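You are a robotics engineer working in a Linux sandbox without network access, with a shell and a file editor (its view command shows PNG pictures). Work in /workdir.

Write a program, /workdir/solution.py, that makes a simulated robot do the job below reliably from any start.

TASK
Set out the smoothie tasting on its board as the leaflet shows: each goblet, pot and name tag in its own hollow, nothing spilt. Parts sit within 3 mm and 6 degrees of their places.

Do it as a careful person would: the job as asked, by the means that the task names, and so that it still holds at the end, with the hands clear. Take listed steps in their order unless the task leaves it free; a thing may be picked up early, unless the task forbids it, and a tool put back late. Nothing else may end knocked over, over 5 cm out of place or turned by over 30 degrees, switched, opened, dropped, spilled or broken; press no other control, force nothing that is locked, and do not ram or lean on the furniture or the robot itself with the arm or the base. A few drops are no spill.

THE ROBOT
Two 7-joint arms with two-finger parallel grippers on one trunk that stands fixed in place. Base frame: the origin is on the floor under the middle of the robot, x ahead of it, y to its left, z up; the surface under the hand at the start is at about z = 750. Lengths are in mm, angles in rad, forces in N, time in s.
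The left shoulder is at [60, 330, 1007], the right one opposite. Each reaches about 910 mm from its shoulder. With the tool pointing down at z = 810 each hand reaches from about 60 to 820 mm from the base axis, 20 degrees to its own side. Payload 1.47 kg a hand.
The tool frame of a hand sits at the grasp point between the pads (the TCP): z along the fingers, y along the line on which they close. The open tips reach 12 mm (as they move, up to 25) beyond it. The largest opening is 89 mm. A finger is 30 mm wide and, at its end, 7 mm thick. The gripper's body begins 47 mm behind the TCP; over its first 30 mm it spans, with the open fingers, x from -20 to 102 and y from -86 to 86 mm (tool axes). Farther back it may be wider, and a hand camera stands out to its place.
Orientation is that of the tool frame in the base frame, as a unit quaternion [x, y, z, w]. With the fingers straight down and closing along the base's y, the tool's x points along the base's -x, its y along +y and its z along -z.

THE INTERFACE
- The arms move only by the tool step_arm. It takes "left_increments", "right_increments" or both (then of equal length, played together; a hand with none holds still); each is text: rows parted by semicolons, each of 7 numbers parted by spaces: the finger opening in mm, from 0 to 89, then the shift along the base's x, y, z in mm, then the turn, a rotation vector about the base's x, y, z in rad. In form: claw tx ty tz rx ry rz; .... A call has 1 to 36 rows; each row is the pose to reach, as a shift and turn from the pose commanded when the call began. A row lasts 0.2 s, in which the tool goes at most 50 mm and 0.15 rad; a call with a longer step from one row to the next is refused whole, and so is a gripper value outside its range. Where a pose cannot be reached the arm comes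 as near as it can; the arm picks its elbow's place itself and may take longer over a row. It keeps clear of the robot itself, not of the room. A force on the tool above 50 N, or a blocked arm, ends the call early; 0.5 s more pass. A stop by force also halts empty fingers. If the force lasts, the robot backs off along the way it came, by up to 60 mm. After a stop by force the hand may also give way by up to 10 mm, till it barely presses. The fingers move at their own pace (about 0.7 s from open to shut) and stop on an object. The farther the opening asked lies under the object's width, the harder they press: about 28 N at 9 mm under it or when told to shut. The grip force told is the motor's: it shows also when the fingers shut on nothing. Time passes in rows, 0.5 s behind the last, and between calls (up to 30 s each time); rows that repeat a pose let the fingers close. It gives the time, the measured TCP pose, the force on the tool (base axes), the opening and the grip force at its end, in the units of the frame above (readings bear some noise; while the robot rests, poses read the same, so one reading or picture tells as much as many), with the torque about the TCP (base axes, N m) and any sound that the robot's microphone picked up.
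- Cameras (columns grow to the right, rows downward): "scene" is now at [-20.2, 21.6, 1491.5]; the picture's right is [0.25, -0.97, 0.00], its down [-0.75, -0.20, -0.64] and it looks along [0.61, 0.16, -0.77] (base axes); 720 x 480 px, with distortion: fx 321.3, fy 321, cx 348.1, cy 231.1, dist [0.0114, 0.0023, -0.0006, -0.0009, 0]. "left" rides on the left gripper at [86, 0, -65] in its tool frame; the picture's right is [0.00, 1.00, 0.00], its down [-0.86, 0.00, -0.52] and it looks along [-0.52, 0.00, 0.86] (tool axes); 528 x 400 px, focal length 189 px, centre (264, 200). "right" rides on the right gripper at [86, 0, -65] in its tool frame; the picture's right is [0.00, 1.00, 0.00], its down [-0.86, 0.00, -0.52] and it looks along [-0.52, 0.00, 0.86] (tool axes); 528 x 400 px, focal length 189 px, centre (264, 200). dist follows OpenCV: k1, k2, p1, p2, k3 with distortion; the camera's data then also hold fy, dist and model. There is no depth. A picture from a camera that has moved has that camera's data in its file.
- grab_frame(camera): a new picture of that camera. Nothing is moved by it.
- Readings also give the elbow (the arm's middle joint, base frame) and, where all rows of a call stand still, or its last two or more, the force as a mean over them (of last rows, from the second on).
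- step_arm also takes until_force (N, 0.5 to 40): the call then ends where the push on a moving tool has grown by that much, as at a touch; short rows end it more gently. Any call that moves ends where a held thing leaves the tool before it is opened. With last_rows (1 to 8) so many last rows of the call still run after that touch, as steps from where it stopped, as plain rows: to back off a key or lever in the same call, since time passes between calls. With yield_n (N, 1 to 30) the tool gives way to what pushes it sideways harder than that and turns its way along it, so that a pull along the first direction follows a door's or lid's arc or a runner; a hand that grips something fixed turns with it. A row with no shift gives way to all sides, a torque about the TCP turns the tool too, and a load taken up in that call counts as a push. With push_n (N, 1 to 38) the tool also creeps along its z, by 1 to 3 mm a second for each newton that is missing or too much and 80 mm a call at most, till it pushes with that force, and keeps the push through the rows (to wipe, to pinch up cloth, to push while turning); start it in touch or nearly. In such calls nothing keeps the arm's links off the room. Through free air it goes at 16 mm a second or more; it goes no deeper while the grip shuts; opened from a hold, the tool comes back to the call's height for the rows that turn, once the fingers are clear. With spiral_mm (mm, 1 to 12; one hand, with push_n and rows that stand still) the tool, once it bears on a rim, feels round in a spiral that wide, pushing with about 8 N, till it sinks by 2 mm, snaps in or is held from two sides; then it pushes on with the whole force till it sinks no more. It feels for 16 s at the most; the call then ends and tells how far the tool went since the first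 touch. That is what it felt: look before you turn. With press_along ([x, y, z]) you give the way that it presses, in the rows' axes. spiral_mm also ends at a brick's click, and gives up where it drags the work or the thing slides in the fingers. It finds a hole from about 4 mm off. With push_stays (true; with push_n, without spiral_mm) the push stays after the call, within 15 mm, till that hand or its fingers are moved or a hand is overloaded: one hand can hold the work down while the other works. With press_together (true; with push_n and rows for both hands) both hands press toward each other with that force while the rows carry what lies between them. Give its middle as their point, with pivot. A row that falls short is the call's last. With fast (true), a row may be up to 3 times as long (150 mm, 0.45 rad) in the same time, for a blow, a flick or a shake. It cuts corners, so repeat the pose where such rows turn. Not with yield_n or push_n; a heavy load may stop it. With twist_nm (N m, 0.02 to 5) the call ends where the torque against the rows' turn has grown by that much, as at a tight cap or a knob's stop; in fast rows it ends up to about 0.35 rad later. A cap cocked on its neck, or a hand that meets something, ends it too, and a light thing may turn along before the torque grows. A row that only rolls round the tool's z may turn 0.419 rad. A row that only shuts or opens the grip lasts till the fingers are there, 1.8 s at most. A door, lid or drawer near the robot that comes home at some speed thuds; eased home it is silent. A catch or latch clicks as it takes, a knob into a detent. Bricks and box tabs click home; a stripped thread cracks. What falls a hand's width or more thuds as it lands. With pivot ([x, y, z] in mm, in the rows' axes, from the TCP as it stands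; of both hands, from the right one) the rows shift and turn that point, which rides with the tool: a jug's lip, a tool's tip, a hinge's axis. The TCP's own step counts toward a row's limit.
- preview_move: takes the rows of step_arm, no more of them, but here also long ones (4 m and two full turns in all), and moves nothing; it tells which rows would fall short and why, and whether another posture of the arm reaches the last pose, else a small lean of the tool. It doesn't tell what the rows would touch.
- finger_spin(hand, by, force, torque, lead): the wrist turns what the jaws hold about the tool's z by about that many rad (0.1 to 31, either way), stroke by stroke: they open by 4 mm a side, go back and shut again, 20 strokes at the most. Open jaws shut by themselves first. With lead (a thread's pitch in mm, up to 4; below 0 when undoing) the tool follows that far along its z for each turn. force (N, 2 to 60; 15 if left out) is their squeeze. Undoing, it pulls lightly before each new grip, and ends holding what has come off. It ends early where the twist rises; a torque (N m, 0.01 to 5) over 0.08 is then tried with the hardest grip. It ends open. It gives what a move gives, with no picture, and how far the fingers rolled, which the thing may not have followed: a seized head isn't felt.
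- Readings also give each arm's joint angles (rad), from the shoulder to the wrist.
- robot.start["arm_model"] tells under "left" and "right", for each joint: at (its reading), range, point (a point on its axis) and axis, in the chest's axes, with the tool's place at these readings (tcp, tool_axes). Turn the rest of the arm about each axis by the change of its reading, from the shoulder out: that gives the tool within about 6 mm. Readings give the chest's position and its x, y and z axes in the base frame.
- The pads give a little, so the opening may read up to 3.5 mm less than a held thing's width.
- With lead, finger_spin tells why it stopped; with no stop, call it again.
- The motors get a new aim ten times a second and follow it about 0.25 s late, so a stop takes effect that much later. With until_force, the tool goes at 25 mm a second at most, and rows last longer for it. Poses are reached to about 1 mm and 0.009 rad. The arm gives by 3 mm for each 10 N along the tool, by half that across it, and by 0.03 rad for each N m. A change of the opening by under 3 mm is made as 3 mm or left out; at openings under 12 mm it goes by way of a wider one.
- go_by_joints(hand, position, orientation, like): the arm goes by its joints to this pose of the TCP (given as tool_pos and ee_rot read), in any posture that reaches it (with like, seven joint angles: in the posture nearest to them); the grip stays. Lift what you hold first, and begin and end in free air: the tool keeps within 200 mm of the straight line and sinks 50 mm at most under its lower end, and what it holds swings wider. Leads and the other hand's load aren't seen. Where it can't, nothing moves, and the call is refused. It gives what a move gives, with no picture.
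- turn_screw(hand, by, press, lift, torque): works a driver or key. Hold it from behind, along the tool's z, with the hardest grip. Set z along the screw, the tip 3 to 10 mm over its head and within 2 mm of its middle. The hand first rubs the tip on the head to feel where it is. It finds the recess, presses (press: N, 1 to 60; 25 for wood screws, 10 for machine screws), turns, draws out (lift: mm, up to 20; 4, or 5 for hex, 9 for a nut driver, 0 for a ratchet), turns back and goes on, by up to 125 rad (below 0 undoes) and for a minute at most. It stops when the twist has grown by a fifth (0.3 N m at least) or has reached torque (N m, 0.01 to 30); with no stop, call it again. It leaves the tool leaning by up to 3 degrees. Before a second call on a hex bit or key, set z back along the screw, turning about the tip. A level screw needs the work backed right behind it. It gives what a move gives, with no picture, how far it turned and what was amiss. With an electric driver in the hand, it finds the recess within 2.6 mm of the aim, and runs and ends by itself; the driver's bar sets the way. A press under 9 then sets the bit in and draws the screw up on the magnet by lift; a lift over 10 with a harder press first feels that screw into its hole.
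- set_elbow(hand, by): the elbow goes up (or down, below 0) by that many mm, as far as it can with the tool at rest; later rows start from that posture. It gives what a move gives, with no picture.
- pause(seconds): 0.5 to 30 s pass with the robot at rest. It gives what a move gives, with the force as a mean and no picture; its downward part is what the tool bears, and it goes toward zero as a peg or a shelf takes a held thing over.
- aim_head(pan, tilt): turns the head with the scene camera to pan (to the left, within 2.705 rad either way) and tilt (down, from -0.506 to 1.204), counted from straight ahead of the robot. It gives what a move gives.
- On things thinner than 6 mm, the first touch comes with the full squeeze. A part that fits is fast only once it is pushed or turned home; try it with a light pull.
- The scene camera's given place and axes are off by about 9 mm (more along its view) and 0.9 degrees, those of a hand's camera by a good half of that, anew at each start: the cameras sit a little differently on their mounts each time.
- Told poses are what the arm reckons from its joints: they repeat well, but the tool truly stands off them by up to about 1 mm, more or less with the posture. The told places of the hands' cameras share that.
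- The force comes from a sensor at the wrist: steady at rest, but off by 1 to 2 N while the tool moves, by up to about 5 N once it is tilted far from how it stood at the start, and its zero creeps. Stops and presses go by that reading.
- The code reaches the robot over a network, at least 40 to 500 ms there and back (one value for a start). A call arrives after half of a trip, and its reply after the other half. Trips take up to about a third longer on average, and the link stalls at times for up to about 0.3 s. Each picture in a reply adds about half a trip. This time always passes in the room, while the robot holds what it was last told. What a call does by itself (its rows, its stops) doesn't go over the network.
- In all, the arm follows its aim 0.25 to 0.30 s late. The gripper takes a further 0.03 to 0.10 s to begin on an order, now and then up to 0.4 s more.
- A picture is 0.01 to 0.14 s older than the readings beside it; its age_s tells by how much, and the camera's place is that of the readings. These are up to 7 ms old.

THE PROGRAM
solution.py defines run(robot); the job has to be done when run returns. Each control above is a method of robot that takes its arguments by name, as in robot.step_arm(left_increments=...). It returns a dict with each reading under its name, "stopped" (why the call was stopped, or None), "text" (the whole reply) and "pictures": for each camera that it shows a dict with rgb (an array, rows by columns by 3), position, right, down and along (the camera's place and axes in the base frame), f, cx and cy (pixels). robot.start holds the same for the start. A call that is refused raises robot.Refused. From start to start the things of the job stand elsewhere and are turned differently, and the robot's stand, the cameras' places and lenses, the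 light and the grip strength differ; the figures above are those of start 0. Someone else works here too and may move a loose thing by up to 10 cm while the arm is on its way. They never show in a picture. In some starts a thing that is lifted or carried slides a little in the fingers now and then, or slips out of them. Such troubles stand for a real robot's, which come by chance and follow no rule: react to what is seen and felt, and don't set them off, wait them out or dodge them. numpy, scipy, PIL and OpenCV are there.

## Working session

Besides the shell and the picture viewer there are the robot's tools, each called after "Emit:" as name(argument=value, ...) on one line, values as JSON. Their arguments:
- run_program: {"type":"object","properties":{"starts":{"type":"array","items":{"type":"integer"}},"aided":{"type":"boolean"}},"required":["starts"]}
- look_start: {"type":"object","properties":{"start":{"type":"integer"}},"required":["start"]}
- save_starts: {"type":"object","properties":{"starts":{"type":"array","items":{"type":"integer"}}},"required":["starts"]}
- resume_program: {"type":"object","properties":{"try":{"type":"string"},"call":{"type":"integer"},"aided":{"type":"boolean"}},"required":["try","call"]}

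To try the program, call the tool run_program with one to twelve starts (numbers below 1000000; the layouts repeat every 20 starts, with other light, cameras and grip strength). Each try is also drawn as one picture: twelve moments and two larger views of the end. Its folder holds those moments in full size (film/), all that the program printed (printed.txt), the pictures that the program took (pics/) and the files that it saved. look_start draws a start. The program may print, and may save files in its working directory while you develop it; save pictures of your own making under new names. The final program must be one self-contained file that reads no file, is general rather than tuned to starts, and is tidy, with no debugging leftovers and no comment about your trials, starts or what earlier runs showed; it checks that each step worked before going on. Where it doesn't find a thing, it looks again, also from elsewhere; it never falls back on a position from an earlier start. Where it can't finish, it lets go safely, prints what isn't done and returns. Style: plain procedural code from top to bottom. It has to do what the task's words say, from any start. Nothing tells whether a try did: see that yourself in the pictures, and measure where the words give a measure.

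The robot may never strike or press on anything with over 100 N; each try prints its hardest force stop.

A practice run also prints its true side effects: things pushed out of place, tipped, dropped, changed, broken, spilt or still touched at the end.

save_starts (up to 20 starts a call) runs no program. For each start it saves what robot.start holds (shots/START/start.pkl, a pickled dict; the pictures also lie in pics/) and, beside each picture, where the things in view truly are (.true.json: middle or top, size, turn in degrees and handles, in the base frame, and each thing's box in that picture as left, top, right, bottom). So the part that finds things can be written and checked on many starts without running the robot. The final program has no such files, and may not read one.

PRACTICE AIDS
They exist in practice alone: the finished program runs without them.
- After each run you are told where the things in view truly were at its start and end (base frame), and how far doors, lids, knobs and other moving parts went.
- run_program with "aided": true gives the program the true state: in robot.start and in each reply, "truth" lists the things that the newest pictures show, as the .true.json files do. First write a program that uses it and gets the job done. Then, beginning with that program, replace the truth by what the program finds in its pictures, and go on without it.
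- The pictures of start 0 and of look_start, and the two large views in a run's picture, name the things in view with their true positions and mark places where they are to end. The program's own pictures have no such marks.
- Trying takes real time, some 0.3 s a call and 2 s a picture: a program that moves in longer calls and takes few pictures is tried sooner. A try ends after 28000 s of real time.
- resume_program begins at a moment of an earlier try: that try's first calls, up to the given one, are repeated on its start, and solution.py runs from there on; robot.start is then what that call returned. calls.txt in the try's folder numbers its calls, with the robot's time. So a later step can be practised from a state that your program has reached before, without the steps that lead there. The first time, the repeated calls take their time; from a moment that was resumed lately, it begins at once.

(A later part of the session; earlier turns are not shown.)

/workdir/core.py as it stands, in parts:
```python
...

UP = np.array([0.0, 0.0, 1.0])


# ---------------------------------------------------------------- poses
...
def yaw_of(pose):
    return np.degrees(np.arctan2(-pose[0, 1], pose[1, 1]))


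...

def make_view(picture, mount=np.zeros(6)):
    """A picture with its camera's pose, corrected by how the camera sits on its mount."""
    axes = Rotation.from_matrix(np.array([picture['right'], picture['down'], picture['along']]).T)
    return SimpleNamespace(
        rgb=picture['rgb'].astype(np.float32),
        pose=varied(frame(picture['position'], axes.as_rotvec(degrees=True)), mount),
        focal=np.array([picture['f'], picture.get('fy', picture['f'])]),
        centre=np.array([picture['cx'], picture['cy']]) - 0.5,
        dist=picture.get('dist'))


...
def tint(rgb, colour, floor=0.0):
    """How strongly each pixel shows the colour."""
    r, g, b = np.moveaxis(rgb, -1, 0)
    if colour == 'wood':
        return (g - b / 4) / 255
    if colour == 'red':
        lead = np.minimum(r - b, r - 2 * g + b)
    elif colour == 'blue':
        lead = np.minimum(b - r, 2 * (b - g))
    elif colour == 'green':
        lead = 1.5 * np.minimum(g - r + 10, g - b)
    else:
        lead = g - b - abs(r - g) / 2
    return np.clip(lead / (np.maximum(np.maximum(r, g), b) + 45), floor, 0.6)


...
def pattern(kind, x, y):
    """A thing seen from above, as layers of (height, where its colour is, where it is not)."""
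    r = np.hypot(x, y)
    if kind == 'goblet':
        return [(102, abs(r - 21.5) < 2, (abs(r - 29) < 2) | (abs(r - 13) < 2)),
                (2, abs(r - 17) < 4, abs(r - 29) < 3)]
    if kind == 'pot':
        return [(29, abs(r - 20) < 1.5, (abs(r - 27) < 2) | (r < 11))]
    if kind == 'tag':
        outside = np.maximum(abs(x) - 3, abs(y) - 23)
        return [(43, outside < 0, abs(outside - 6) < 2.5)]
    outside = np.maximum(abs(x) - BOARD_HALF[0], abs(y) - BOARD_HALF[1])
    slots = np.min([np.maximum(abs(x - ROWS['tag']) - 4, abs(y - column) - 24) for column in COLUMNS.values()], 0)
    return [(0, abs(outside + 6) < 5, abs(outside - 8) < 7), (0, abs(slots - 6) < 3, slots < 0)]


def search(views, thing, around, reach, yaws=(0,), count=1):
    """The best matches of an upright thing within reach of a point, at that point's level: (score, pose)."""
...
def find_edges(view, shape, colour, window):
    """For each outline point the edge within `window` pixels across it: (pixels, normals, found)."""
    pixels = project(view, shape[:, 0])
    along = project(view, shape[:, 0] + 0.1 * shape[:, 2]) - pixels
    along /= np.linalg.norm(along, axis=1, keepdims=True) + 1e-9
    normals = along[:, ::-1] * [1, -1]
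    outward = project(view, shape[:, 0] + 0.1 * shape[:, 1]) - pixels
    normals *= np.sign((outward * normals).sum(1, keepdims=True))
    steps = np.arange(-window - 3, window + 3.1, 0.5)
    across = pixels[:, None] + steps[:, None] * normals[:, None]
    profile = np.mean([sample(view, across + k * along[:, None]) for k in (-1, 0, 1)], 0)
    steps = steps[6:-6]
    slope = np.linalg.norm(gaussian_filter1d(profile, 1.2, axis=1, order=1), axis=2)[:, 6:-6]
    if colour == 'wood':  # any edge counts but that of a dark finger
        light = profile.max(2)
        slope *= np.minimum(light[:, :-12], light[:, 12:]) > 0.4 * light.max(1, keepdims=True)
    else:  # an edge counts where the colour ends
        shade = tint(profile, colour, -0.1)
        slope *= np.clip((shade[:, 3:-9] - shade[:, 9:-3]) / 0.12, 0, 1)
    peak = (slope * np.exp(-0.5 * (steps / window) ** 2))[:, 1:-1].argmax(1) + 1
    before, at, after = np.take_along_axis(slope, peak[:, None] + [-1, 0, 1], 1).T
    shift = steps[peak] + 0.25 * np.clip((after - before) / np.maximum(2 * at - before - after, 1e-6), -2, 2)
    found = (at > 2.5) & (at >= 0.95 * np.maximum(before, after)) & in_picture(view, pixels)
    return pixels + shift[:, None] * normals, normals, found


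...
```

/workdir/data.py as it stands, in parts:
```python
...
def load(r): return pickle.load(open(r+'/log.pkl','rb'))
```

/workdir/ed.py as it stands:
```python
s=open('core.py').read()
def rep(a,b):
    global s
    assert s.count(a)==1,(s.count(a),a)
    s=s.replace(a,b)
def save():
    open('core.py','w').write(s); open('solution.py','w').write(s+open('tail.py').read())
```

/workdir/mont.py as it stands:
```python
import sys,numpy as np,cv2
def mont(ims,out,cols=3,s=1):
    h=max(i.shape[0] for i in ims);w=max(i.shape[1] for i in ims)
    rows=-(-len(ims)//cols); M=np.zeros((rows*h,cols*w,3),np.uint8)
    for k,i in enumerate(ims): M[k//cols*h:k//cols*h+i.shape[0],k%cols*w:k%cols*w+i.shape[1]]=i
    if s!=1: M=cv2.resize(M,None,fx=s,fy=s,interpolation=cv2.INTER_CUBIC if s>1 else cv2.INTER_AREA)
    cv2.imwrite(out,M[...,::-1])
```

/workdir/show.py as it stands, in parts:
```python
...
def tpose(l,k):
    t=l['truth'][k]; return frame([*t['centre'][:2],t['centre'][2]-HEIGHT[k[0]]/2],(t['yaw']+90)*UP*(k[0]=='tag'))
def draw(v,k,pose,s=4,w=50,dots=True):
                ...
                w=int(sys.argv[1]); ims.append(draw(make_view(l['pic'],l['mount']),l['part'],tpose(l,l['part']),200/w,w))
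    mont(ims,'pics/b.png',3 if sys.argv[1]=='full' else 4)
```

```bash
cd /workdir; cp core.py core_v1.py; cat > x1.py <<'E'
import os
_src=open('core.py').read()
V=os.environ.get('V','0')
_src=_src.replace("lead = g - b - abs(r - g) / 2","lead = g - b - np.maximum((r - g) / 2, 2 * (g - r))")
old='''        shade = tint(profile, colour, -0.1)
        slope *= np.clip((shade[:, 3:-9] - shade[:, 9:-3]) / 0.12, 0, 1)
'''
assert old in _src
new={'0':old,
'1':'''        shade = tint(profile, colour, -0.1)*(profile.max(2)+45)
        slope = np.maximum(0,-gaussian_filter1d(shade, 1.2, axis=1, order=1))[:, 6:-6]*1.5
''',
'2':'''        shade = tint(profile, colour, -0.1)
        slope = np.maximum(0,-gaussian_filter1d(shade, 1.2, axis=1, order=1))[:, 6:-6]*250
''',
'3':'''        shade = tint(profile, colour, -0.1)
        slope = np.sqrt(slope*np.maximum(0,-gaussian_filter1d(shade, 1.2, axis=1, order=1))[:, 6:-6]*150)
''',
'4':'''        shade = tint(profile, colour, -0.1)*(profile.max(2)+45)
        slope = np.sqrt(slope*np.maximum(0,-gaussian_filter1d(shade, 1.2, axis=1, order=1))[:, 6:-6])
''',
'5':'''        shade = tint(profile, colour, -0.1)
        lead = shade*(profile.max(2)+45)
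        slope = np.sqrt(slope*np.maximum(0,-gaussian_filter1d(lead, 1.2, axis=1, order=1))[:, 6:-6])
        slope *= np.clip((shade[:, 3:-9] - shade[:, 9:-3]) / 0.12, 0, 1)
''',
'6':'''        shade = tint(profile, colour, -0.1)
        slope *= np.clip((shade[:, 5:-7] - shade[:, 7:-5]) / 0.06, 0, 1)
''',
'7':'''        shade = tint(profile, colour, -0.1)
        lead = shade*(profile.max(2)+45)
        slope *= np.clip((shade[:, 3:-9] - shade[:, 9:-3]) / 0.12, 0, 1)*np.clip((lead[:, 4:-8] - lead[:, 8:-4]) / 15, 0, 1)
''',
}[V]
exec(_src.replace(old,new))
E
export OMP_NUM_THREADS=1 OPENBLAS_NUM_THREADS=1; for v in 1 2 3 4 5 7; do echo V$v; V=$v python3 fe.py x1 pot; done
```

```text
V1
pot    red    |su q0.73/0.80 e1.7/3.7 |pi q0.87/0.98 e1.1/2.8 |li q0.29/0.92 e1.7/6.1 |in q0.53/0.72 e0.9/1.6 |af q0.79/0.88 e0.7/1.0 |B q0.75 e1.1
pot    blue   |su q0.64/0.78 e1.1/2.5 |pi q0.81/0.96 e1.0/1.8 |li q0.75/0.86 e1.2/3.2 |in q0.64/0.79 e1.1/1.8 |af q0.82/0.93 e1.0/1.7 |B q0.45 e0.5
pot    green  |su q0.67/0.78 e1.0/2.0 |pi q0.75/0.92 e0.8/1.3 |li q0.73/0.88 e0.9/1.8 |in q0.67/0.78 e1.4/2.1 |af q0.88/0.93 e0.8/1.4 |B q0.79 e0.4
pot    yellow |su q0.67/0.87 e1.8/3.9 |pi q0.82/0.98 e0.8/1.5 |li q0.78/0.92 e0.7/1.5 |in q0.58/0.68 e0.6/1.0 |af q0.78/0.85 e0.6/1.0 |B q0.90 e0.8
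V2
pot    red    |su q0.56/0.69 e2.4/4.5 |pi q0.58/0.78 e1.5/3.9 |li q0.29/0.78 e1.9/5.2 |in q0.42/0.57 e1.4/2.2 |af q0.52/0.68 e1.4/2.3 |B q0.61 e1.3
pot    blue   |su q0.67/0.76 e1.1/2.5 |pi q0.71/0.90 e1.0/1.8 |li q0.69/0.78 e1.1/3.6 |in q0.62/0.78 e1.4/2.3 |af q0.77/0.93 e0.9/1.5 |B q0.46 e1.1
pot    green  |su q0.62/0.82 e1.0/2.1 |pi q0.84/0.91 e0.8/1.4 |li q0.73/0.80 e1.3/2.4 |in q0.56/0.75 e2.0/2.6 |af q0.70/0.85 e0.7/1.2 |B q0.76 e0.5
pot    yellow |su q0.52/0.73 e2.8/6.0 |pi q0.56/0.82 e1.1/2.2 |li q0.61/0.75 e1.1/2.4 |in q0.53/0.57 e1.2/2.1 |af q0.53/0.65 e1.2/2.0 |B q0.94 e1.0
V3
pot    red    |su q0.48/0.63 e1.6/3.3 |pi q0.70/0.90 e1.2/3.2 |li q0.31/0.80 e1.8/5.0 |in q0.51/0.65 e0.8/1.6 |af q0.53/0.78 e1.3/2.4 |B q0.57 e1.3
pot    blue   |su q0.73/0.86 e1.2/2.1 |pi q0.68/0.92 e1.0/2.0 |li q0.71/0.86 e1.0/3.2 |in q0.65/0.80 e1.0/1.8 |af q0.77/0.93 e1.0/1.6 |B q0.52 e1.3
pot    green  |su q0.75/0.85 e0.9/1.8 |pi q0.81/0.90 e0.8/1.3 |li q0.75/0.82 e1.0/1.8 |in q0.51/0.75 e1.7/3.4 |af q0.74/0.88 e0.7/1.2 |B q0.73 e0.5
pot    yellow |su q0.65/0.79 e1.7/4.3 |pi q0.60/0.97 e0.9/1.6 |li q0.70/0.84 e0.7/1.3 |in q0.56/0.68 e0.9/1.7 |af q0.61/0.75 e0.8/1.3 |B q0.88 e1.3
V4
pot    red    |su q0.83/0.88 e1.2/2.6 |pi q0.91/0.98 e1.1/2.6 |li q0.32/0.88 e1.6/5.0 |in q0.43/0.72 e1.0/2.0 |af q0.84/0.90 e0.7/1.2 |B q0.75 e1.3
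pot    blue   |su q0.76/0.88 e1.2/2.1 |pi q0.72/0.97 e0.9/2.0 |li q0.75/0.87 e1.1/3.4 |in q0.58/0.80 e1.0/1.9 |af q0.78/0.93 e1.0/1.7 |B q0.52 e1.0
pot    green  |su q0.71/0.82 e0.9/1.9 |pi q0.85/0.94 e0.8/1.2 |li q0.75/0.86 e0.9/1.6 |in q0.49/0.68 e1.6/4.5 |af q0.79/0.93 e0.8/1.4 |B q0.73 e0.4
pot    yellow |su q0.79/0.89 e1.3/3.2 |pi q0.95/0.99 e0.8/1.4 |li q0.85/0.92 e0.7/1.6 |in q0.61/0.70 e0.7/1.5 |af q0.82/0.90 e0.6/1.0 |B q0.90 e1.1
V5
pot    red    |su q0.75/0.80 e1.4/3.1 |pi q0.85/0.92 e1.1/2.7 |li q0.42/0.84 e1.5/4.6 |in q0.52/0.68 e0.8/1.5 |af q0.77/0.80 e0.7/1.1 |B q0.72 e1.2
pot    blue   |su q0.77/0.87 e1.1/2.2 |pi q0.69/0.95 e0.9/2.0 |li q0.69/0.84 e1.1/3.3 |in q0.57/0.76 e1.3/2.8 |af q0.77/0.90 e1.0/1.7 |B q0.44 e2.0
pot    green  |su q0.71/0.83 e0.9/2.0 |pi q0.84/0.92 e0.8/1.3 |li q0.77/0.84 e0.9/1.5 |in q0.59/0.70 e1.3/1.9 |af q0.79/0.90 e0.8/1.4 |B q0.71 e0.5
pot    yellow |su q0.80/0.89 e1.4/3.2 |pi q0.94/0.97 e0.8/1.4 |li q0.75/0.86 e0.6/1.5 |in q0.54/0.62 e0.6/1.0 |af q0.77/0.85 e0.6/1.0 |B q0.88 e1.2
V7
pot    red    |su q0.60/0.74 e1.0/2.0 |pi q0.77/0.90 e1.1/2.6 |li q0.48/0.82 e1.4/4.1 |in q0.56/0.62 e0.8/1.4 |af q0.64/0.75 e0.7/1.3 |B q0.61 e1.2
pot    blue   |su q0.76/0.84 e1.3/2.8 |pi q0.60/0.83 e1.0/2.2 |li q0.63/0.82 e1.0/2.9 |in q0.48/0.71 e1.0/1.9 |af q0.62/0.80 e1.1/1.9 |B q0.47 e2.7
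pot    green  |su q0.65/0.83 e0.8/1.6 |pi q0.80/0.89 e0.7/1.3 |li q0.72/0.84 e0.8/1.6 |in q0.59/0.70 e0.9/1.4 |af q0.69/0.80 e0.7/1.3 |B q0.72 e0.6
pot    yellow |su q0.85/0.92 e1.2/2.9 |pi q0.81/0.94 e0.9/1.6 |li q0.75/0.84 e0.7/1.7 |in q0.53/0.62 e0.6/1.1 |af q0.76/0.85 e0.7/1.1 |B q0.94 e1.3
```

```bash
cd /workdir; python3 - <<'E'
s=open('x1.py').read()
s=s.replace("}[V]","""'8':'''        shade = tint(profile, colour, -0.1, 9)*(profile.max(2)+45)
        slope = np.sqrt(slope*np.maximum(0,-gaussian_filter1d(shade, 1.2, axis=1, order=1))[:, 6:-6])
''',
'9':'''        shade = tint(profile, colour, -9, 9)*(profile.max(2)+45)
        slope = np.sqrt(slope*np.maximum(0,-gaussian_filter1d(shade, 1.2, axis=1, order=1))[:, 6:-6])
''',
'10':'''        shade = tint(profile, colour, -0.1, 9)
        lead = shade*(profile.max(2)+45)
        slope = np.sqrt(slope*np.maximum(0,-gaussian_filter1d(lead, 1.2, axis=1, order=1))[:, 6:-6])
        slope *= np.clip((shade[:, 3:-9] - shade[:, 9:-3]) / 0.06, 0, 1)
''',
}[V]
_src=_src.replace('floor=0.0)','floor=0.0,top=.6)').replace('floor, 0.6)','floor, top)')""")
open('x1.py','w').write(s)
E
export OMP_NUM_THREADS=1 OPENBLAS_NUM_THREADS=1; for v in 4 5 8 9 10; do echo V$v; V=$v python3 fe.py x1 ; done
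```

```text
V4
goblet red    |su q0.89/0.95 e1.7/2.7 |pi q0.31/0.81 e1.6/6.2 |li q0.37/0.68 e1.2/3.3 |in q0.41/0.65 e1.9/3.6 |af q0.91/0.97 e1.0/1.7
goblet blue   |su q0.89/0.94 e0.9/1.5 |pi q0.63/0.86 e0.9/1.5 |li q0.50/0.71 e1.1/2.2 |in q0.16/0.55 e1.9/3.2 |af q0.89/0.95 e1.1/1.7
goblet green  |su q0.61/0.85 e1.4/3.5 |pi q0.65/0.79 e0.9/1.4 |li q0.45/0.68 e0.9/2.4 |in q0.20/0.48 e2.5/5.3 |af q0.64/0.93 e0.9/2.3 |B q0.51 e2.0
goblet yellow |su q0.76/0.92 e1.6/3.7 |pi q0.60/0.78 e1.3/2.4 |li q0.43/0.65 e1.1/3.2 |in q0.27/0.47 e1.6/2.8 |af q0.82/0.90 e1.1/2.0 |B q0.55 e2.2
pot    red    |su q0.83/0.88 e1.2/2.6 |pi q0.91/0.98 e1.1/2.6 |li q0.32/0.88 e1.6/5.0 |in q0.43/0.72 e1.0/2.0 |af q0.84/0.90 e0.7/1.2 |B q0.75 e1.3
pot    blue   |su q0.76/0.88 e1.2/2.1 |pi q0.72/0.97 e0.9/2.0 |li q0.75/0.87 e1.1/3.4 |in q0.58/0.80 e1.0/1.9 |af q0.78/0.93 e1.0/1.7 |B q0.52 e1.0
pot    green  |su q0.71/0.82 e0.9/1.9 |pi q0.85/0.94 e0.8/1.2 |li q0.75/0.86 e0.9/1.6 |in q0.49/0.68 e1.6/4.5 |af q0.79/0.93 e0.8/1.4 |B q0.73 e0.4
pot    yellow |su q0.79/0.89 e1.3/3.2 |pi q0.95/0.99 e0.8/1.4 |li q0.85/0.92 e0.7/1.6 |in q0.61/0.70 e0.7/1.5 |af q0.82/0.90 e0.6/1.0 |B q0.90 e1.1
tag    red    |su q0.93/0.99 e1.0/1.8 |pi q0.93/0.97 e1.3/5.9 |li q0.62/0.99 e1.2/4.0 |in q0.77/0.99 e1.6/5.5 |af q0.93/0.95 e0.6/0.9 |B q0.79 e0.1
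tag    blue   |su q0.75/0.96 e1.0/3.1 |pi q0.95/1.00 e0.9/2.4 |li q0.97/0.99 e0.6/1.3 |in q0.48/1.00 e0.5/0.8 |af q0.95/1.00 e0.5/0.9 |B q0.38 e0.2
tag    green  |su q0.86/0.99 e0.9/1.7 |pi q0.93/0.96 e0.8/1.5 |li q0.69/0.99 e1.1/4.5 |in q0.87/1.00 e1.2/3.7 |af q0.77/0.97 e1.6/5.5 |B q0.59 e1.4
tag    yellow |su q0.74/0.93 e1.3/5.0 |pi q0.55/0.99 e1.3/4.7 |li q0.78/0.99 e1.3/5.6 |in q0.54/1.00 e1.3/4.2 |af q0.77/0.97 e1.2/3.6 |B q0.99 e0.4
V5
goblet red    |su q0.87/0.93 e1.7/2.6 |pi q0.49/0.82 e1.1/1.9 |li q0.37/0.67 e0.9/1.8 |in q0.35/0.62 e1.3/2.7 |af q0.91/0.97 e1.0/1.7
goblet blue   |su q0.89/0.92 e0.9/1.4 |pi q0.60/0.85 e1.1/3.8 |li q0.53/0.69 e1.1/2.2 |in q0.08/0.55 e1.6/3.1 |af q0.89/0.95 e1.1/1.7
goblet green  |su q0.62/0.85 e1.4/3.7 |pi q0.62/0.76 e0.9/1.4 |li q0.41/0.64 e0.8/1.6 |in q0.18/0.45 e2.3/5.0 |af q0.83/0.92 e0.7/1.2 |B q0.41 e1.8
goblet yellow |su q0.72/0.92 e1.6/3.7 |pi q0.54/0.72 e1.4/2.5 |li q0.43/0.61 e0.8/1.9 |in q0.18/0.40 e1.8/3.2 |af q0.75/0.83 e1.2/2.0 |B q0.54 e2.2
pot    red    |su q0.75/0.80 e1.4/3.1 |pi q0.85/0.92 e1.1/2.7 |li q0.42/0.84 e1.5/4.6 |in q0.52/0.68 e0.8/1.5 |af q0.77/0.80 e0.7/1.1 |B q0.72 e1.2
pot    blue   |su q0.77/0.87 e1.1/2.2 |pi q0.69/0.95 e0.9/2.0 |li q0.69/0.84 e1.1/3.3 |in q0.57/0.76 e1.3/2.8 |af q0.77/0.90 e1.0/1.7 |B q0.44 e2.0
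pot    green  |su q0.71/0.83 e0.9/2.0 |pi q0.84/0.92 e0.8/1.3 |li q0.77/0.84 e0.9/1.5 |in q0.59/0.70 e1.3/1.9 |af q0.79/0.90 e0.8/1.4 |B q0.71 e0.5
pot    yellow |su q0.80/0.89 e1.4/3.2 |pi q0.94/0.97 e0.8/1.4 |li q0.75/0.86 e0.6/1.5 |in q0.54/0.62 e0.6/1.0 |af q0.77/0.85 e0.6/1.0 |B q0.88 e1.2
tag    red    |su q0.87/0.97 e1.0/1.9 |pi q0.93/0.97 e1.0/3.9 |li q0.95/0.99 e0.6/1.2 |in q0.76/0.99 e1.5/5.2 |af q0.93/0.95 e0.6/0.9 |B q0.74 e0.4
tag    blue   |su q0.50/0.89 e1.1/3.1 |pi q0.98/1.00 e0.8/1.8 |li q0.97/0.99 e0.6/1.3 |in q0.44/1.00 e0.5/0.8 |af q0.95/1.00 e0.5/0.9 |B q0.16 e2.6
tag    green  |su q0.77/0.96 e0.9/1.8 |pi q0.93/0.96 e0.8/1.5 |li q0.68/0.99 e1.0/3.9 |in q0.94/1.00 e0.7/1.1 |af q0.93/0.97 e0.6/1.0 |B q0.55 e0.9
tag    yellow |su q0.61/0.91 e1.0/2.6 |pi q0.50/0.99 e1.3/4.4 |li q0.94/0.98 e0.8/2.2 |in q0.39/0.96 e1.5/4.9 |af q0.95/0.99 e0.7/1.0 |B q0.97 e0.4
V8
goblet red    |su q0.89/0.95 e1.7/2.7 |pi q0.31/0.81 e1.6/6.2 |li q0.37/0.68 e1.2/3.3 |in q0.41/0.65 e1.9/3.6 |af q0.91/0.97 e1.0/1.7
goblet blue   |su q0.89/0.94 e0.9/1.5 |pi q0.63/0.86 e0.9/1.5 |li q0.50/0.71 e1.1/2.2 |in q0.16/0.55 e1.9/3.2 |af q0.89/0.95 e1.1/1.7
goblet green  |su q0.61/0.85 e1.4/3.5 |pi q0.65/0.79 e0.9/1.4 |li q0.45/0.68 e0.9/2.4 |in q0.20/0.48 e2.5/5.3 |af q0.64/0.93 e0.9/2.3 |B q0.51 e2.0
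goblet yellow |su q0.76/0.92 e1.6/3.7 |pi q0.60/0.78 e1.3/2.4 |li q0.43/0.65 e1.1/3.2 |in q0.27/0.47 e1.6/2.8 |af q0.82/0.90 e1.1/2.0 |B q0.55 e2.2
pot    red    |su q0.83/0.88 e1.2/2.6 |pi q0.91/0.98 e1.1/2.6 |li q0.32/0.88 e1.6/5.0 |in q0.43/0.72 e1.0/2.0 |af q0.84/0.90 e0.7/1.2 |B q0.75 e1.3
pot    blue   |su q0.76/0.88 e1.2/2.1 |pi q0.72/0.97 e0.9/2.0 |li q0.75/0.87 e1.1/3.4 |in q0.58/0.80 e1.0/1.9 |af q0.78/0.93 e1.0/1.7 |B q0.52 e1.0
pot    green  |su q0.71/0.82 e0.9/1.9 |pi q0.85/0.94 e0.8/1.2 |li q0.75/0.86 e0.9/1.6 |in q0.49/0.68 e1.6/4.5 |af q0.79/0.93 e0.8/1.4 |B q0.73 e0.4
pot    yellow |su q0.79/0.89 e1.3/3.2 |pi q0.95/0.99 e0.8/1.4 |li q0.85/0.92 e0.7/1.6 |in q0.61/0.70 e0.7/1.5 |af q0.82/0.90 e0.6/1.0 |B q0.90 e1.1
tag    red    |su q0.93/0.99 e1.0/1.8 |pi q0.93/0.97 e1.3/5.9 |li q0.62/0.99 e1.2/4.0 |in q0.77/0.99 e1.6/5.5 |af q0.93/0.95 e0.6/0.9 |B q0.79 e0.1
tag    blue   |su q0.75/0.96 e1.0/3.1 |pi q0.95/1.00 e0.9/2.4 |li q0.97/0.99 e0.6/1.3 |in q0.48/1.00 e0.5/0.8 |af q0.95/1.00 e0.5/0.9 |B q0.38 e0.2
tag    green  |su q0.86/0.99 e0.9/1.7 |pi q0.93/0.96 e0.8/1.5 |li q0.69/0.99 e1.1/4.5 |in q0.87/1.00 e1.2/3.7 |af q0.77/0.97 e1.6/5.5 |B q0.59 e1.4
tag    yellow |su q0.74/0.93 e1.3/5.0 |pi q0.55/0.99 e1.3/4.7 |li q0.78/0.99 e1.3/5.6 |in q0.54/1.00 e1.3/4.2 |af q0.77/0.97 e1.2/3.6 |B q0.99 e0.4
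V9
goblet red    |su q0.89/0.95 e1.7/2.7 |pi q0.29/0.81 e1.6/6.2 |li q0.38/0.68 e1.2/3.3 |in q0.33/0.67 e1.9/3.4 |af q0.91/0.97 e1.0/1.6
goblet blue   |su q0.80/0.86 e0.9/1.4 |pi q0.62/0.83 e1.2/4.0 |li q0.50/0.69 e1.0/2.0 |in q0.11/0.53 e1.8/3.2 |af q0.70/0.95 e1.0/1.6
goblet green  |su q0.61/0.81 e1.4/3.8 |pi q0.64/0.78 e0.9/1.4 |li q0.46/0.66 e0.9/1.8 |in q0.20/0.47 e2.7/6.0 |af q0.63/0.92 e0.9/2.5 |B q0.52 e2.0
goblet yellow |su q0.74/0.88 e1.7/3.7 |pi q0.59/0.78 e1.4/2.4 |li q0.47/0.66 e0.9/2.4 |in q0.29/0.50 e1.8/3.8 |af q0.79/0.82 e1.2/2.0 |B q0.55 e2.2
pot    red    |su q0.83/0.88 e1.2/2.6 |pi q0.92/0.98 e1.1/2.6 |li q0.32/0.88 e1.6/5.0 |in q0.43/0.72 e1.0/2.0 |af q0.84/0.90 e0.7/1.2 |B q0.75 e1.2
pot    blue   |su q0.78/0.86 e1.3/2.4 |pi q0.66/0.95 e0.9/1.9 |li q0.73/0.90 e1.1/2.8 |in q0.57/0.80 e1.0/1.6 |af q0.70/0.90 e1.0/1.7 |B q0.51 e1.0
pot    green  |su q0.75/0.84 e0.9/1.8 |pi q0.90/0.94 e0.7/1.3 |li q0.80/0.90 e0.9/1.7 |in q0.26/0.70 e1.7/4.6 |af q0.77/0.93 e0.8/1.4 |B q0.74 e0.6
pot    yellow |su q0.80/0.91 e1.4/3.3 |pi q0.95/1.00 e0.8/1.4 |li q0.85/0.92 e0.7/1.6 |in q0.61/0.70 e0.7/1.5 |af q0.84/0.88 e0.6/1.0 |B q0.90 e1.2
tag    red    |su q0.93/0.99 e1.0/1.8 |pi q0.93/0.97 e1.3/5.9 |li q0.62/0.99 e1.2/4.0 |in q0.77/0.99 e1.6/5.5 |af q0.93/0.95 e0.6/0.9 |B q0.79 e0.1
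tag    blue   |su q0.74/0.91 e1.0/2.2 |pi q0.92/0.96 e1.2/5.2 |li q0.97/1.00 e0.6/1.3 |in q0.79/1.00 e0.5/0.8 |af q0.92/0.93 e0.5/0.7 |B q0.32 e0.7
tag    green  |su q0.85/0.97 e0.9/1.7 |pi q0.93/0.96 e0.9/1.7 |li q0.65/0.99 e1.4/4.5 |in q0.85/1.00 e1.2/3.7 |af q0.76/0.95 e1.6/5.5 |B q0.59 e1.4
tag    yellow |su q0.74/0.93 e1.3/5.0 |pi q0.55/0.99 e1.3/4.7 |li q0.78/0.99 e1.4/5.6 |in q0.54/1.00 e1.3/4.2 |af q0.77/0.97 e1.2/3.6 |B q0.99 e0.4
V10
goblet red    |su q0.87/0.94 e1.7/2.7 |pi q0.51/0.85 e1.1/2.6 |li q0.45/0.67 e0.9/1.7 |in q0.30/0.65 e1.3/2.6 |af q0.91/0.97 e1.0/1.7
goblet blue   |su q0.89/0.93 e0.9/1.4 |pi q0.63/0.86 e1.1/3.8 |li q0.51/0.69 e1.1/2.2 |in q0.15/0.55 e2.1/4.6 |af q0.89/0.95 e1.1/1.7
goblet green  |su q0.62/0.85 e1.4/3.6 |pi q0.62/0.78 e0.9/1.4 |li q0.48/0.66 e0.9/1.7 |in q0.20/0.45 e2.2/4.3 |af q0.84/0.93 e0.7/1.2 |B q0.39 e1.8
goblet yellow |su q0.72/0.92 e1.6/3.7 |pi q0.58/0.75 e1.3/2.3 |li q0.47/0.62 e0.9/2.1 |in q0.22/0.45 e1.7/2.9 |af q0.80/0.87 e1.1/2.0 |B q0.54 e2.2
pot    red    |su q0.76/0.84 e1.3/2.9 |pi q0.88/0.96 e1.1/2.6 |li q0.47/0.84 e1.5/4.8 |in q0.48/0.68 e1.2/3.1 |af q0.77/0.82 e0.7/1.1 |B q0.70 e1.4
pot    blue   |su q0.78/0.88 e1.1/2.1 |pi q0.73/0.96 e0.9/2.0 |li q0.75/0.86 e1.1/3.4 |in q0.57/0.79 e1.1/2.3 |af q0.77/0.93 e1.0/1.7 |B q0.46 e1.9
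pot    green  |su q0.71/0.82 e0.9/2.0 |pi q0.86/0.94 e0.8/1.2 |li q0.78/0.86 e0.9/1.5 |in q0.61/0.69 e1.2/1.9 |af q0.79/0.90 e0.8/1.4 |B q0.75 e0.4
pot    yellow |su q0.78/0.91 e1.3/3.2 |pi q0.95/0.98 e0.8/1.4 |li q0.78/0.88 e0.7/1.6 |in q0.54/0.65 e0.7/1.2 |af q0.77/0.85 e0.6/1.0 |B q0.88 e1.2
tag    red    |su q0.93/0.98 e1.0/2.0 |pi q0.93/0.97 e1.0/3.9 |li q0.71/0.99 e1.0/3.9 |in q0.76/0.99 e1.5/5.2 |af q0.93/0.95 e0.6/0.9 |B q0.71 e0.3
tag    blue   |su q0.54/0.93 e1.1/2.7 |pi q0.95/1.00 e1.3/5.3 |li q0.97/0.99 e0.6/1.3 |in q0.48/1.00 e0.5/0.8 |af q0.95/1.00 e0.5/0.9 |B q0.18 e0.7
tag    green  |su q0.80/0.99 e0.9/1.7 |pi q0.93/0.96 e0.8/1.5 |li q0.69/0.99 e1.1/4.3 |in q0.86/1.00 e0.7/1.4 |af q0.93/0.97 e0.6/1.0 |B q0.54 e1.3
tag    yellow |su q0.69/0.93 e1.3/5.1 |pi q0.50/0.99 e1.4/5.2 |li q0.77/0.99 e1.3/5.6 |in q0.38/0.96 e1.6/4.9 |af q0.94/0.97 e0.7/1.0 |B q1.00 e0.4
```

```bash
cd /workdir; python3 - <<'E'
from ed import *
rep('''def make_view(picture, mount=np.zeros(6)):
    """A picture with its camera's pose, corrected by how the camera sits on its mount."""
    axes = Rotation.from_matrix(np.array([picture['right'], picture['down'], picture['along']]).T)
    return SimpleNamespace(
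        rgb=picture['rgb'].astype(np.float32),
''','''def make_view(picture, mount=np.zeros(6)):
    """A picture, deepened if it is burnt out, with its camera's pose as corrected by the mount."""
    axes = Rotation.from_matrix(np.array([picture['right'], picture['down'], picture['along']]).T)
    gamma = 1 + GAM * (picture['rgb'][..., 1] > 250).mean()
    return SimpleNamespace(
        rgb=(255 * (picture['rgb'] / 255) ** gamma).astype(np.float32),
''')
rep("UP = np.array([0.0, 0.0, 1.0])\n","UP = np.array([0.0, 0.0, 1.0])\nimport os; GAM = float(os.environ.get('GAM', 2))\n")
rep("lead = g - b - abs(r - g) / 2","lead = g - b - np.maximum((r - g) / 2, 2 * (g - r))")
rep('''        shade = tint(profile, colour, -0.1)
        slope *= np.clip((shade[:, 3:-9] - shade[:, 9:-3]) / 0.12, 0, 1)
''','''        shade = tint(profile, colour, -0.1)
        fading = -gaussian_filter1d(shade * (light + 45), 1.2, axis=1, order=1)[:, 6:-6]
        slope = np.sqrt(slope * fading.clip(0)) * np.clip((shade[:, 3:-9] - shade[:, 9:-3]) / 0.12, 0, 1)
''')
rep('''    if colour == 'wood':  # any edge counts but that of a dark finger
        light = profile.max(2)
''','''    light = profile.max(2)
    if colour == 'wood':  # any edge counts but that of a dark finger
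''')
save()
E
export OMP_NUM_THREADS=1 OPENBLAS_NUM_THREADS=1; for g in 0 2 4 7; do echo G$g; GAM=$g python3 fe.py core | grep -o '^.\{13\}\||B.*' | paste -s | sed 's/\t/ /g; s/  */ /g'; GAM=$g python3 ev.py core ev$g.pkl 012_start11;  python3 st.py ev$g.pkl | grep -v goblet; done
```

```text
G0
goblet red goblet blue goblet green |B q0.41 e1.8 goblet yellow |B q0.54 e2.2 pot red |B q0.72 e1.2 pot blue |B q0.44 e2.0 pot green |B q0.71 e0.5 pot yellow |B q0.88 e1.2 tag red |B q0.74 e0.4 tag blue |B q0.16 e2.6 tag green |B q0.55 e0.9 tag yellow |B q0.97 e0.4
1326
normal
burnt
pot red 5 true 0.55(0.39,0.08 11:13) [0.64 0.76 0.89] err [1.3 2.4 2.9] false 0.57(0.41,0.08 11:24) [0.5]
pot blue 27 true 0.00(0.00,0.00 11:154) [0.17 0.48 1.03] err [2.1 2.4 2.7] false 0.79(0.29,0.25 11:24) [0.6]
pot green 20 true 0.00(0.00,0.00 11:176) [0.84 0.99 1.04] err [0.8 1.2 1.3] false 0.56(0.27,0.14 11:24) [0.45]
pot yellow 20 true 1.15(0.70,0.23 11:311) [1.21 1.26 1.29] err [0.6 1.  1. ] false 0.68(0.45,0.11 11:321) [0.62]
tag red 10 true 0.00(0.00,0.00 11:13) [0.95 1.09 1.17] err [1.3 1.8 2. ] false 0.88(0.28,0.30 11:257) [0.78]
tag blue 20 true 0.00(0.00,0.00 11:13) [0. 0. 0.] err [0.1 0.1 0.1] false 0.95(0.43,0.26 11:122) [0.83]
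tag green 24 true 0.00(0.00,0.00 11:13) [0. 0. 0.] err [1.3 1.3 1.3] false 0.99(0.39,0.34 11:329) [0.92]
tag yellow 26 true 0.00(0.00,0.00 11:13) [0. 0. 0.] err  false 1.06(0.46,0.34 11:375) [0.93]
G2
goblet red goblet blue goblet green |B q0.47 e1.3 goblet yellow |B q0.62 e1.3 pot red |B q0.76 e0.9 pot blue |B q0.55 e1.2 pot green |B q0.82 e0.5 pot yellow |B q0.98 e0.8 tag red |B q0.75 e0.3 tag blue |B q0.32 e0.3 tag green |B q0.54 e1.4 tag yellow |B q0.93 e0.5
1326
normal
burnt
pot red 5 true 0.69(0.45,0.12 11:13) [0.77 0.89 1.18] err [1.1 1.5 1.8] false 0.64(0.37,0.13 11:160) [0.61]
pot blue 27 true 0.00(0.00,0.00 11:178) [0.45 0.68 1.37] err [1.9 2.4 2.6] false 0.79(0.29,0.25 11:24) [0.65]
pot green 20 true 0.95(0.75,0.10 11:13) [1.03 1.17 1.22] err [0.9 1.3 1.4] false 0.61(0.53,0.04 11:13) [0.53]
pot yellow 20 true 1.33(0.94,0.20 11:209) [1.42 1.44 1.49] err [0.6 0.7 0.8] false 0.79(0.45,0.17 11:331) [0.71]
tag red 10 true 0.00(0.00,0.00 11:13) [1.21 1.36 1.45] err [1.4 1.9 2.2] false 0.95(0.37,0.29 11:13) [0.9]
tag blue 20 true 0.00(0.00,0.00 11:13) [0. 0. 0.] err [0.1 0.1 0.1] false 1.03(0.51,0.26 11:285) [0.98]
tag green 24 true 0.00(0.00,0.00 11:13) [0. 0. 0.] err [1.4 2.1 2.3] false 1.05(0.45,0.41 11:313) [0.97]
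tag yellow 26 true 0.00(0.00,0.00 11:13) [0. 0. 0.] err [1.1 1.2 1.2] false 1.07(0.47,0.39 11:375) [1.]
G4
goblet red goblet blue goblet green |B q0.55 e1.0 goblet yellow |B q0.71 e1.3 pot red |B q0.80 e1.1 pot blue |B q0.60 e1.1 pot green |B q0.85 e0.5 pot yellow |B q0.98 e0.7 tag red |B q0.74 e0.4 tag blue |B q0.42 e0.5 tag green |B q0.54 e1.0 tag yellow |B q0.67 e0.4
1335
normal
burnt
pot red 5 true 0.77(0.51,0.13 11:13) [0.88 1.06 1.18] err [1.1 1.3 1.3] false 0.69(0.35,0.17 11:176) [0.69]
pot blue 27 true 0.23(0.14,0.05 11:178) [0.55 0.77 1.42] err [1.8 2.3 2.8] false 0.79(0.29,0.25 11:24) [0.63]
pot green 20 true 1.04(0.76,0.14 11:13) [1.15 1.28 1.34] err [0.9 1.3 1.4] false 0.60(0.27,0.16 11:184) [0.52]
pot yellow 20 true 1.33(0.94,0.20 11:209) [1.42 1.44 1.5 ] err [0.5 0.7 0.8] false 0.94(0.51,0.22 11:331) [0.8]
tag red 10 true 0.00(0.00,0.00 11:13) [1.25 1.46 1.49] err [1.4 1.8 2.3] false 1.15(0.55,0.35 11:176) [1.01]
tag blue 20 true 0.00(0.00,0.00 11:13) [0. 0. 0.] err [0.1 0.1 0.1] false 1.11(0.51,0.30 11:281) [1.06]
tag green 24 true 0.00(0.00,0.00 11:13) [0. 0. 0.] err [1.2 1.5 1.5] false 1.14(0.54,0.40 11:329) [1.01]
tag yellow 26 true 0.00(0.00,0.00 11:13) [0. 0. 0.] err [0.8 1.1 1.2] false 1.17(0.57,0.37 11:289) [1.08]
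G7
goblet red goblet blue goblet green |B q0.56 e1.0 goblet yellow |B q0.73 e1.4 pot red |B q0.75 e1.1 pot blue |B q0.64 e0.9 pot green |B q0.84 e0.6 pot yellow |B q0.92 e0.9 tag red |B q0.74 e0.5 tag blue |B q0.51 e0.8 tag green |B q0.54 e1.3 tag yellow |B q0.59 e0.8
1348
normal
burnt
pot red 5 true 0.95(0.63,0.16 11:13) [1.04 1.18 1.18] err [1.  1.4 1.6] false 0.83(0.45,0.19 11:13) [0.77]
pot blue 27 true 0.28(0.16,0.06 11:178) [0.62 0.82 1.44] err [1.7 2.2 2.8] false 0.79(0.29,0.25 11:24) [0.62]
pot green 20 true 1.18(0.82,0.18 11:13) [1.31 1.37 1.47] err [0.9 1.3 1.4] false 0.65(0.24,0.21 11:184) [0.58]
pot yellow 20 true 1.33(0.94,0.20 11:209) [1.37 1.4  1.47] err [0.6 0.8 0.9] false 1.00(0.49,0.26 11:331) [0.88]
tag red 10 true 0.00(0.00,0.00 11:13) [1.27 1.47 1.51] err [1.3 1.7 2.3] false 1.15(0.55,0.45 11:176) [1.03]
tag blue 20 true 0.00(0.00,0.00 11:13) [0. 0. 0.] err [0.1 0.1 0.1] false 1.13(0.53,0.35 11:176) [1.07]
tag green 24 true 0.00(0.00,0.00 11:13) [0.   0.   1.36] err [1.2 1.6 1.8] false 1.13(0.53,0.42 11:329) [1.04]
tag yellow 26 true 0.00(0.00,0.00 11:13) [0.   0.3  1.41] err [0.6 0.9 1.9] false 1.07(0.47,0.44 11:289) [1.05]
```

```bash
cd /workdir; python3 - <<'E'
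from ed import *
rep('''        return [(43, outside < 0, abs(outside - 6) < 2.5)]
''','''        sides, around = (outside < 0) & (abs(y) > 19), abs(outside - 6) < 2.5
        label = (abs(x) < 3) & ((abs(y) < 16) | (abs(abs(y) - 28) < 3))
        return [(43, outside < 0, around), (28, sides, label), (13, outside < 0, around)]
''')
save()
E
export OMP_NUM_THREADS=1 OPENBLAS_NUM_THREADS=1; GAM=4 python3 ev.py core ev1.pkl '011*' '012*';  python3 st.py ev1.pkl
```

```text
3957
normal
goblet red 29 true 1.38(0.88,0.25 16:26) [1.42 1.45 1.55] err [1.4 2.2 2.3] false 0.64(0.36,0.14 112:13) [0.6]
goblet blue 29 true 0.99(0.65,0.17 1:118) [1.28 1.32 1.38] err [0.7 1.7 2.1] false 0.40(0.22,0.09 103:24) [0.33]
goblet green 32 true 1.05(0.61,0.22 118:24) [1.27 1.35 1.41] err [0.8 2.  3.4] false 0.41(0.24,0.09 16:74) [0.38]
goblet yellow 36 true 0.00(0.00,0.00 104:149) [0.61 1.2  1.32] err [1.4 2.  3. ] false 0.51(0.21,0.15 5:13) [0.49]
pot red 42 true 1.16(0.71,0.23 109:112) [1.21 1.26 1.29] err [1.  2.5 3.2] false 0.87(0.53,0.17 16:123) [0.72]
pot blue 36 true 1.05(0.76,0.14 106:13) [1.1  1.18 1.27] err [1.  2.1 2.8] false 0.82(0.27,0.27 102:24) [0.7]
pot green 36 true 1.10(0.76,0.17 106:166) [1.22 1.28 1.36] err [0.7 2.  2.3] false 0.79(0.39,0.20 102:166) [0.71]
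pot yellow 36 true 1.15(0.80,0.17 106:189) [1.22 1.3  1.33] err [1.1 2.8 3.5] false 0.66(0.39,0.14 103:24) [0.6]
tag red 36 true 1.25(0.88,0.18 5:13) [1.3  1.36 1.39] err [1.  2.  3.1] false 0.83(0.47,0.18 16:123) [0.7]
tag blue 36 true 0.00(0.00,0.00 1:13) [0.   0.75 1.02] err [1.2 2.6 3.8] false 0.74(0.50,0.12 104:13) [0.7]
tag green 36 true 1.02(0.76,0.13 106:13) [1.08 1.24 1.33] err [0.8 1.9 2.6] false 0.80(0.45,0.17 103:24) [0.76]
tag yellow 36 true 0.82(0.55,0.13 1:129) [0.92 1.   1.1 ] err [0.8 2.  2.7] false 0.79(0.59,0.10 118:13) [0.67]
burnt
goblet red 5 true 1.42(0.93,0.24 11:26) [1.46 1.53 1.55] err [1.5 1.6 1.7] false 0.78(0.47,0.15 11:296) [0.74]
goblet blue 5 true 0.24(0.00,0.12 11:296) [0.24 0.25 0.25] err [2.3 3.6 3.8] false 0.41(0.21,0.10 11:321) [0.39]
goblet green 20 true 1.02(0.53,0.25 11:176) [1.2  1.29 1.33] err [1.2 1.8 2. ] false 0.36(0.27,0.05 11:13) [0.22]
goblet yellow 18 true 1.30(0.92,0.19 11:95) [1.32 1.33 1.35] err [1.6 1.9 2. ] false 0.72(0.28,0.22 11:13) [0.66]
pot red 5 true 0.77(0.51,0.13 11:13) [0.88 1.06 1.18] err [1.1 1.3 1.3] false 0.69(0.35,0.17 11:176) [0.69]
pot blue 27 true 0.23(0.14,0.05 11:178) [0.55 0.77 1.42] err [1.8 2.3 2.8] false 0.79(0.29,0.25 11:24) [0.63]
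pot green 20 true 1.04(0.76,0.14 11:13) [1.15 1.28 1.34] err [0.9 1.3 1.4] false 0.60(0.27,0.16 11:184) [0.52]
pot yellow 20 true 1.33(0.94,0.20 11:209) [1.42 1.44 1.5 ] err [0.5 0.7 0.8] false 0.94(0.51,0.22 11:331) [0.8]
tag red 10 true 1.16(0.74,0.21 11:13) [1.25 1.28 1.35] err [1.4 1.8 2.3] false 0.83(0.46,0.18 11:331) [0.8]
tag blue 20 true 0.00(0.00,0.00 11:13) [0. 0. 0.] err [1.2 1.2 1.2] false 0.98(0.57,0.21 11:180) [0.88]
tag green 24 true 0.00(0.00,0.00 11:13) [0.   1.01 1.2 ] err [1.4 1.8 3.5] false 1.10(0.62,0.24 11:329) [0.87]
tag yellow 26 true 1.20(0.68,0.26 11:345) [1.28 1.4  1.48] err [0.8 1.1 1.4] false 0.94(0.43,0.25 11:168) [0.82]
```

```bash
cd /workdir; cat > sm.py <<'E'
import pickle,sys,numpy as np,collections,cv2
from show import *
R=pickle.load(open(sys.argv[1],'rb'))
G=collections.defaultdict(list)
for r in R: G[(r['run'],r['n'],r['part'])].append(r)
m=lambda r:r.get('merit',r['q']+2*min(r['score'],.3))
T=[]
for (run,n,p),c in G.items():
    t=[r for r in c if np.hypot(*r['err'][:2])<7]
    if c[0]['vis'] and p[0]==sys.argv[2]: T.append((max([m(r) for r in t],default=0),run,n,p))
cnt=collections.Counter(); ims=[]; logs={}
for me,run,n,p in sorted(T):
    cnt[run,p]+=1
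    if cnt[run,p]>2: continue
    if run not in logs: logs={run:{l['n']:l for l in pickle.load(open(f"runs/{run}/log.pkl",'rb'))}}
    l=logs[run][n]; v=make_view(l['pic'],l['mount']); tp=tpose(l,p)
    sc=search([v],p,tp[:3,3],6,np.arange(-45,46,15))[0][0]
    im=np.ascontiguousarray(draw(v,p,tp,3.5,36,False))
    for c,w in (((255,255,255),3),((0,0,0),1)): cv2.putText(im,'%s %d %s %.2f s%.2f y%d'%(run[9:],n,p[1],me,sc,yaw_of(tp)),(2,14),0,.45,c,w)
    ims.append(im)
    if len(ims)==18: break
mont(ims,'pics/b.png',6)
E
GAM=4 python3 sm.py ev1.pkl tag
```

```text
(no output)
```

View /workdir/pics/b.png

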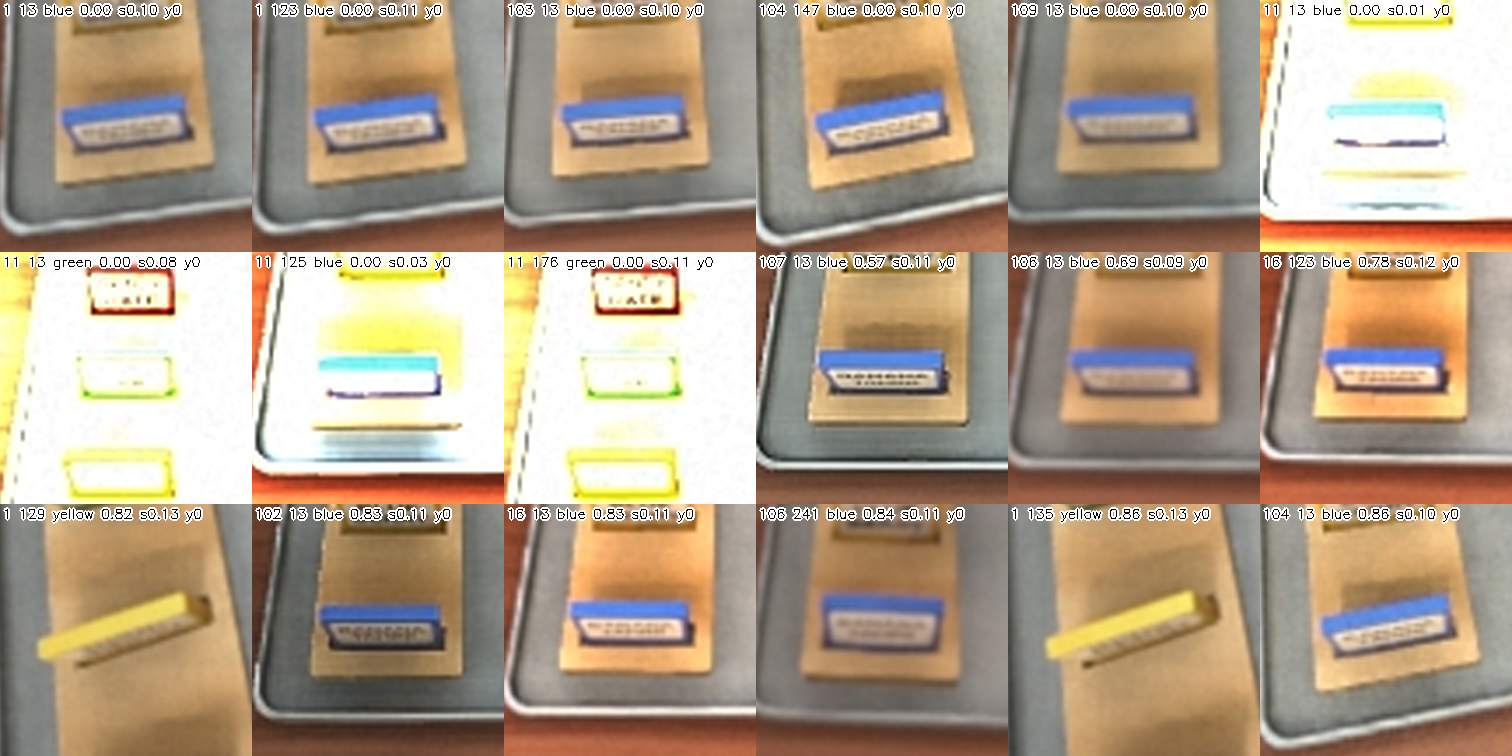

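```bash
cd /workdir; python3 - <<'E'
from ed import *
rep('''        return [(43, outside < 0, around), (28, sides, label), (13, outside < 0, around)]
''','''        return 2 * [(43, outside < 0, around)] + [(28, sides, label)]
''')
rep("lead = np.minimum(b - r, 2 * (b - g))","lead = b - r - 2 * np.maximum(0, g - b)")
save()
E
export OMP_NUM_THREADS=1 OPENBLAS_NUM_THREADS=1; GAM=4 python3 ev.py core ev1.pkl '011*' '012*';  python3 st.py ev1.pkl | grep -v 'goblet [rgy]\|pot [rgy]';  GAM=4 python3 fe.py core | grep blue
```

```text
3933
normal
goblet blue 29 true 1.02(0.68,0.17 1:118) [1.27 1.32 1.36] err [0.7 1.7 2.1] false 0.46(0.33,0.06 104:49) [0.34]
pot blue 36 true 1.03(0.75,0.14 106:13) [1.1  1.18 1.26] err [1.  2.1 2.8] false 0.82(0.27,0.27 102:24) [0.69]
tag red 36 true 1.45(0.88,0.28 5:13) [1.49 1.53 1.57] err [1.  2.  3.2] false 0.92(0.47,0.22 16:123) [0.69]
tag blue 36 true 0.99(0.49,0.25 106:13) [1.04 1.2  1.36] err [1.1 2.3 3.3] false 0.88(0.45,0.22 106:24) [0.79]
tag green 36 true 1.27(0.76,0.26 106:13) [1.39 1.47 1.55] err [0.8 1.9 2.6] false 0.95(0.45,0.25 103:24) [0.8]
tag yellow 36 true 0.90(0.55,0.17 1:129) [1.04 1.17 1.31] err [0.8 2.  2.7] false 0.88(0.57,0.15 117:24) [0.8]
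burnt
goblet blue 5 true 0.24(0.00,0.12 11:296) [0.24 0.25 0.25] err [2.3 3.6 3.8] false 0.41(0.19,0.11 11:301) [0.4]
pot blue 27 true 0.70(0.49,0.11 11:178) [0.96 1.09 1.46] err [1.5 1.9 2.2] false 0.78(0.29,0.25 11:24) [0.62]
tag red 10 true 0.00(0.00,0.00 11:13) [1.21 1.37 1.47] err [1.4 1.8 2.3] false 0.91(0.45,0.23 11:176) [0.86]
tag blue 20 true 0.00(0.00,0.00 11:13) [0.   0.71 1.1 ] err [1.2 1.3 1.7] false 1.09(0.53,0.28 11:281) [1.04]
tag green 24 true 0.00(0.00,0.00 11:13) [0.   0.   1.25] err [1.4 2.1 3.1] false 1.22(0.62,0.33 11:329) [0.99]
tag yellow 26 true 1.18(0.66,0.26 11:345) [1.3  1.42 1.47] err [0.8 1.1 1.4] false 1.10(0.57,0.27 11:289) [1.05]
goblet blue   |su q0.89/0.93 e0.9/1.4 |pi q0.61/0.85 e1.1/3.8 |li q0.54/0.69 e1.2/2.2 |in q0.07/0.52 e1.6/3.0 |af q0.90/0.95 e1.1/1.7
pot    blue   |su q0.75/0.87 e1.1/2.3 |pi q0.71/0.95 e0.9/2.0 |li q0.70/0.84 e1.0/3.3 |in q0.59/0.75 e1.3/2.9 |af q0.78/0.90 e1.0/1.7 |B q0.76 e0.7
tag    blue   |su q0.48/0.88 e1.1/2.9 |pi q0.95/1.00 e1.2/4.7 |li q0.97/1.00 e0.6/1.3 |in q0.44/1.00 e0.5/0.8 |af q0.95/1.00 e0.5/0.9 |B q0.51 e0.3
```

```bash
cd /workdir; export GAM=4; python3 sf.py ev1.pkl f; cp pics/b.png pics/a.png; python3 sf.py ev1.pkl f b; python3 -c "
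from PIL import Image
a,b=Image.open('pics/a.png'),Image.open('pics/b.png'); c=Image.new('RGB',(a.width,1008)); c.paste(a.crop((0,0,a.width,504)),(0,0)); c.paste(b.crop((0,0,a.width,504)),(0,504)); c.save('pics/b.png')"
```

```text
(no output)
```

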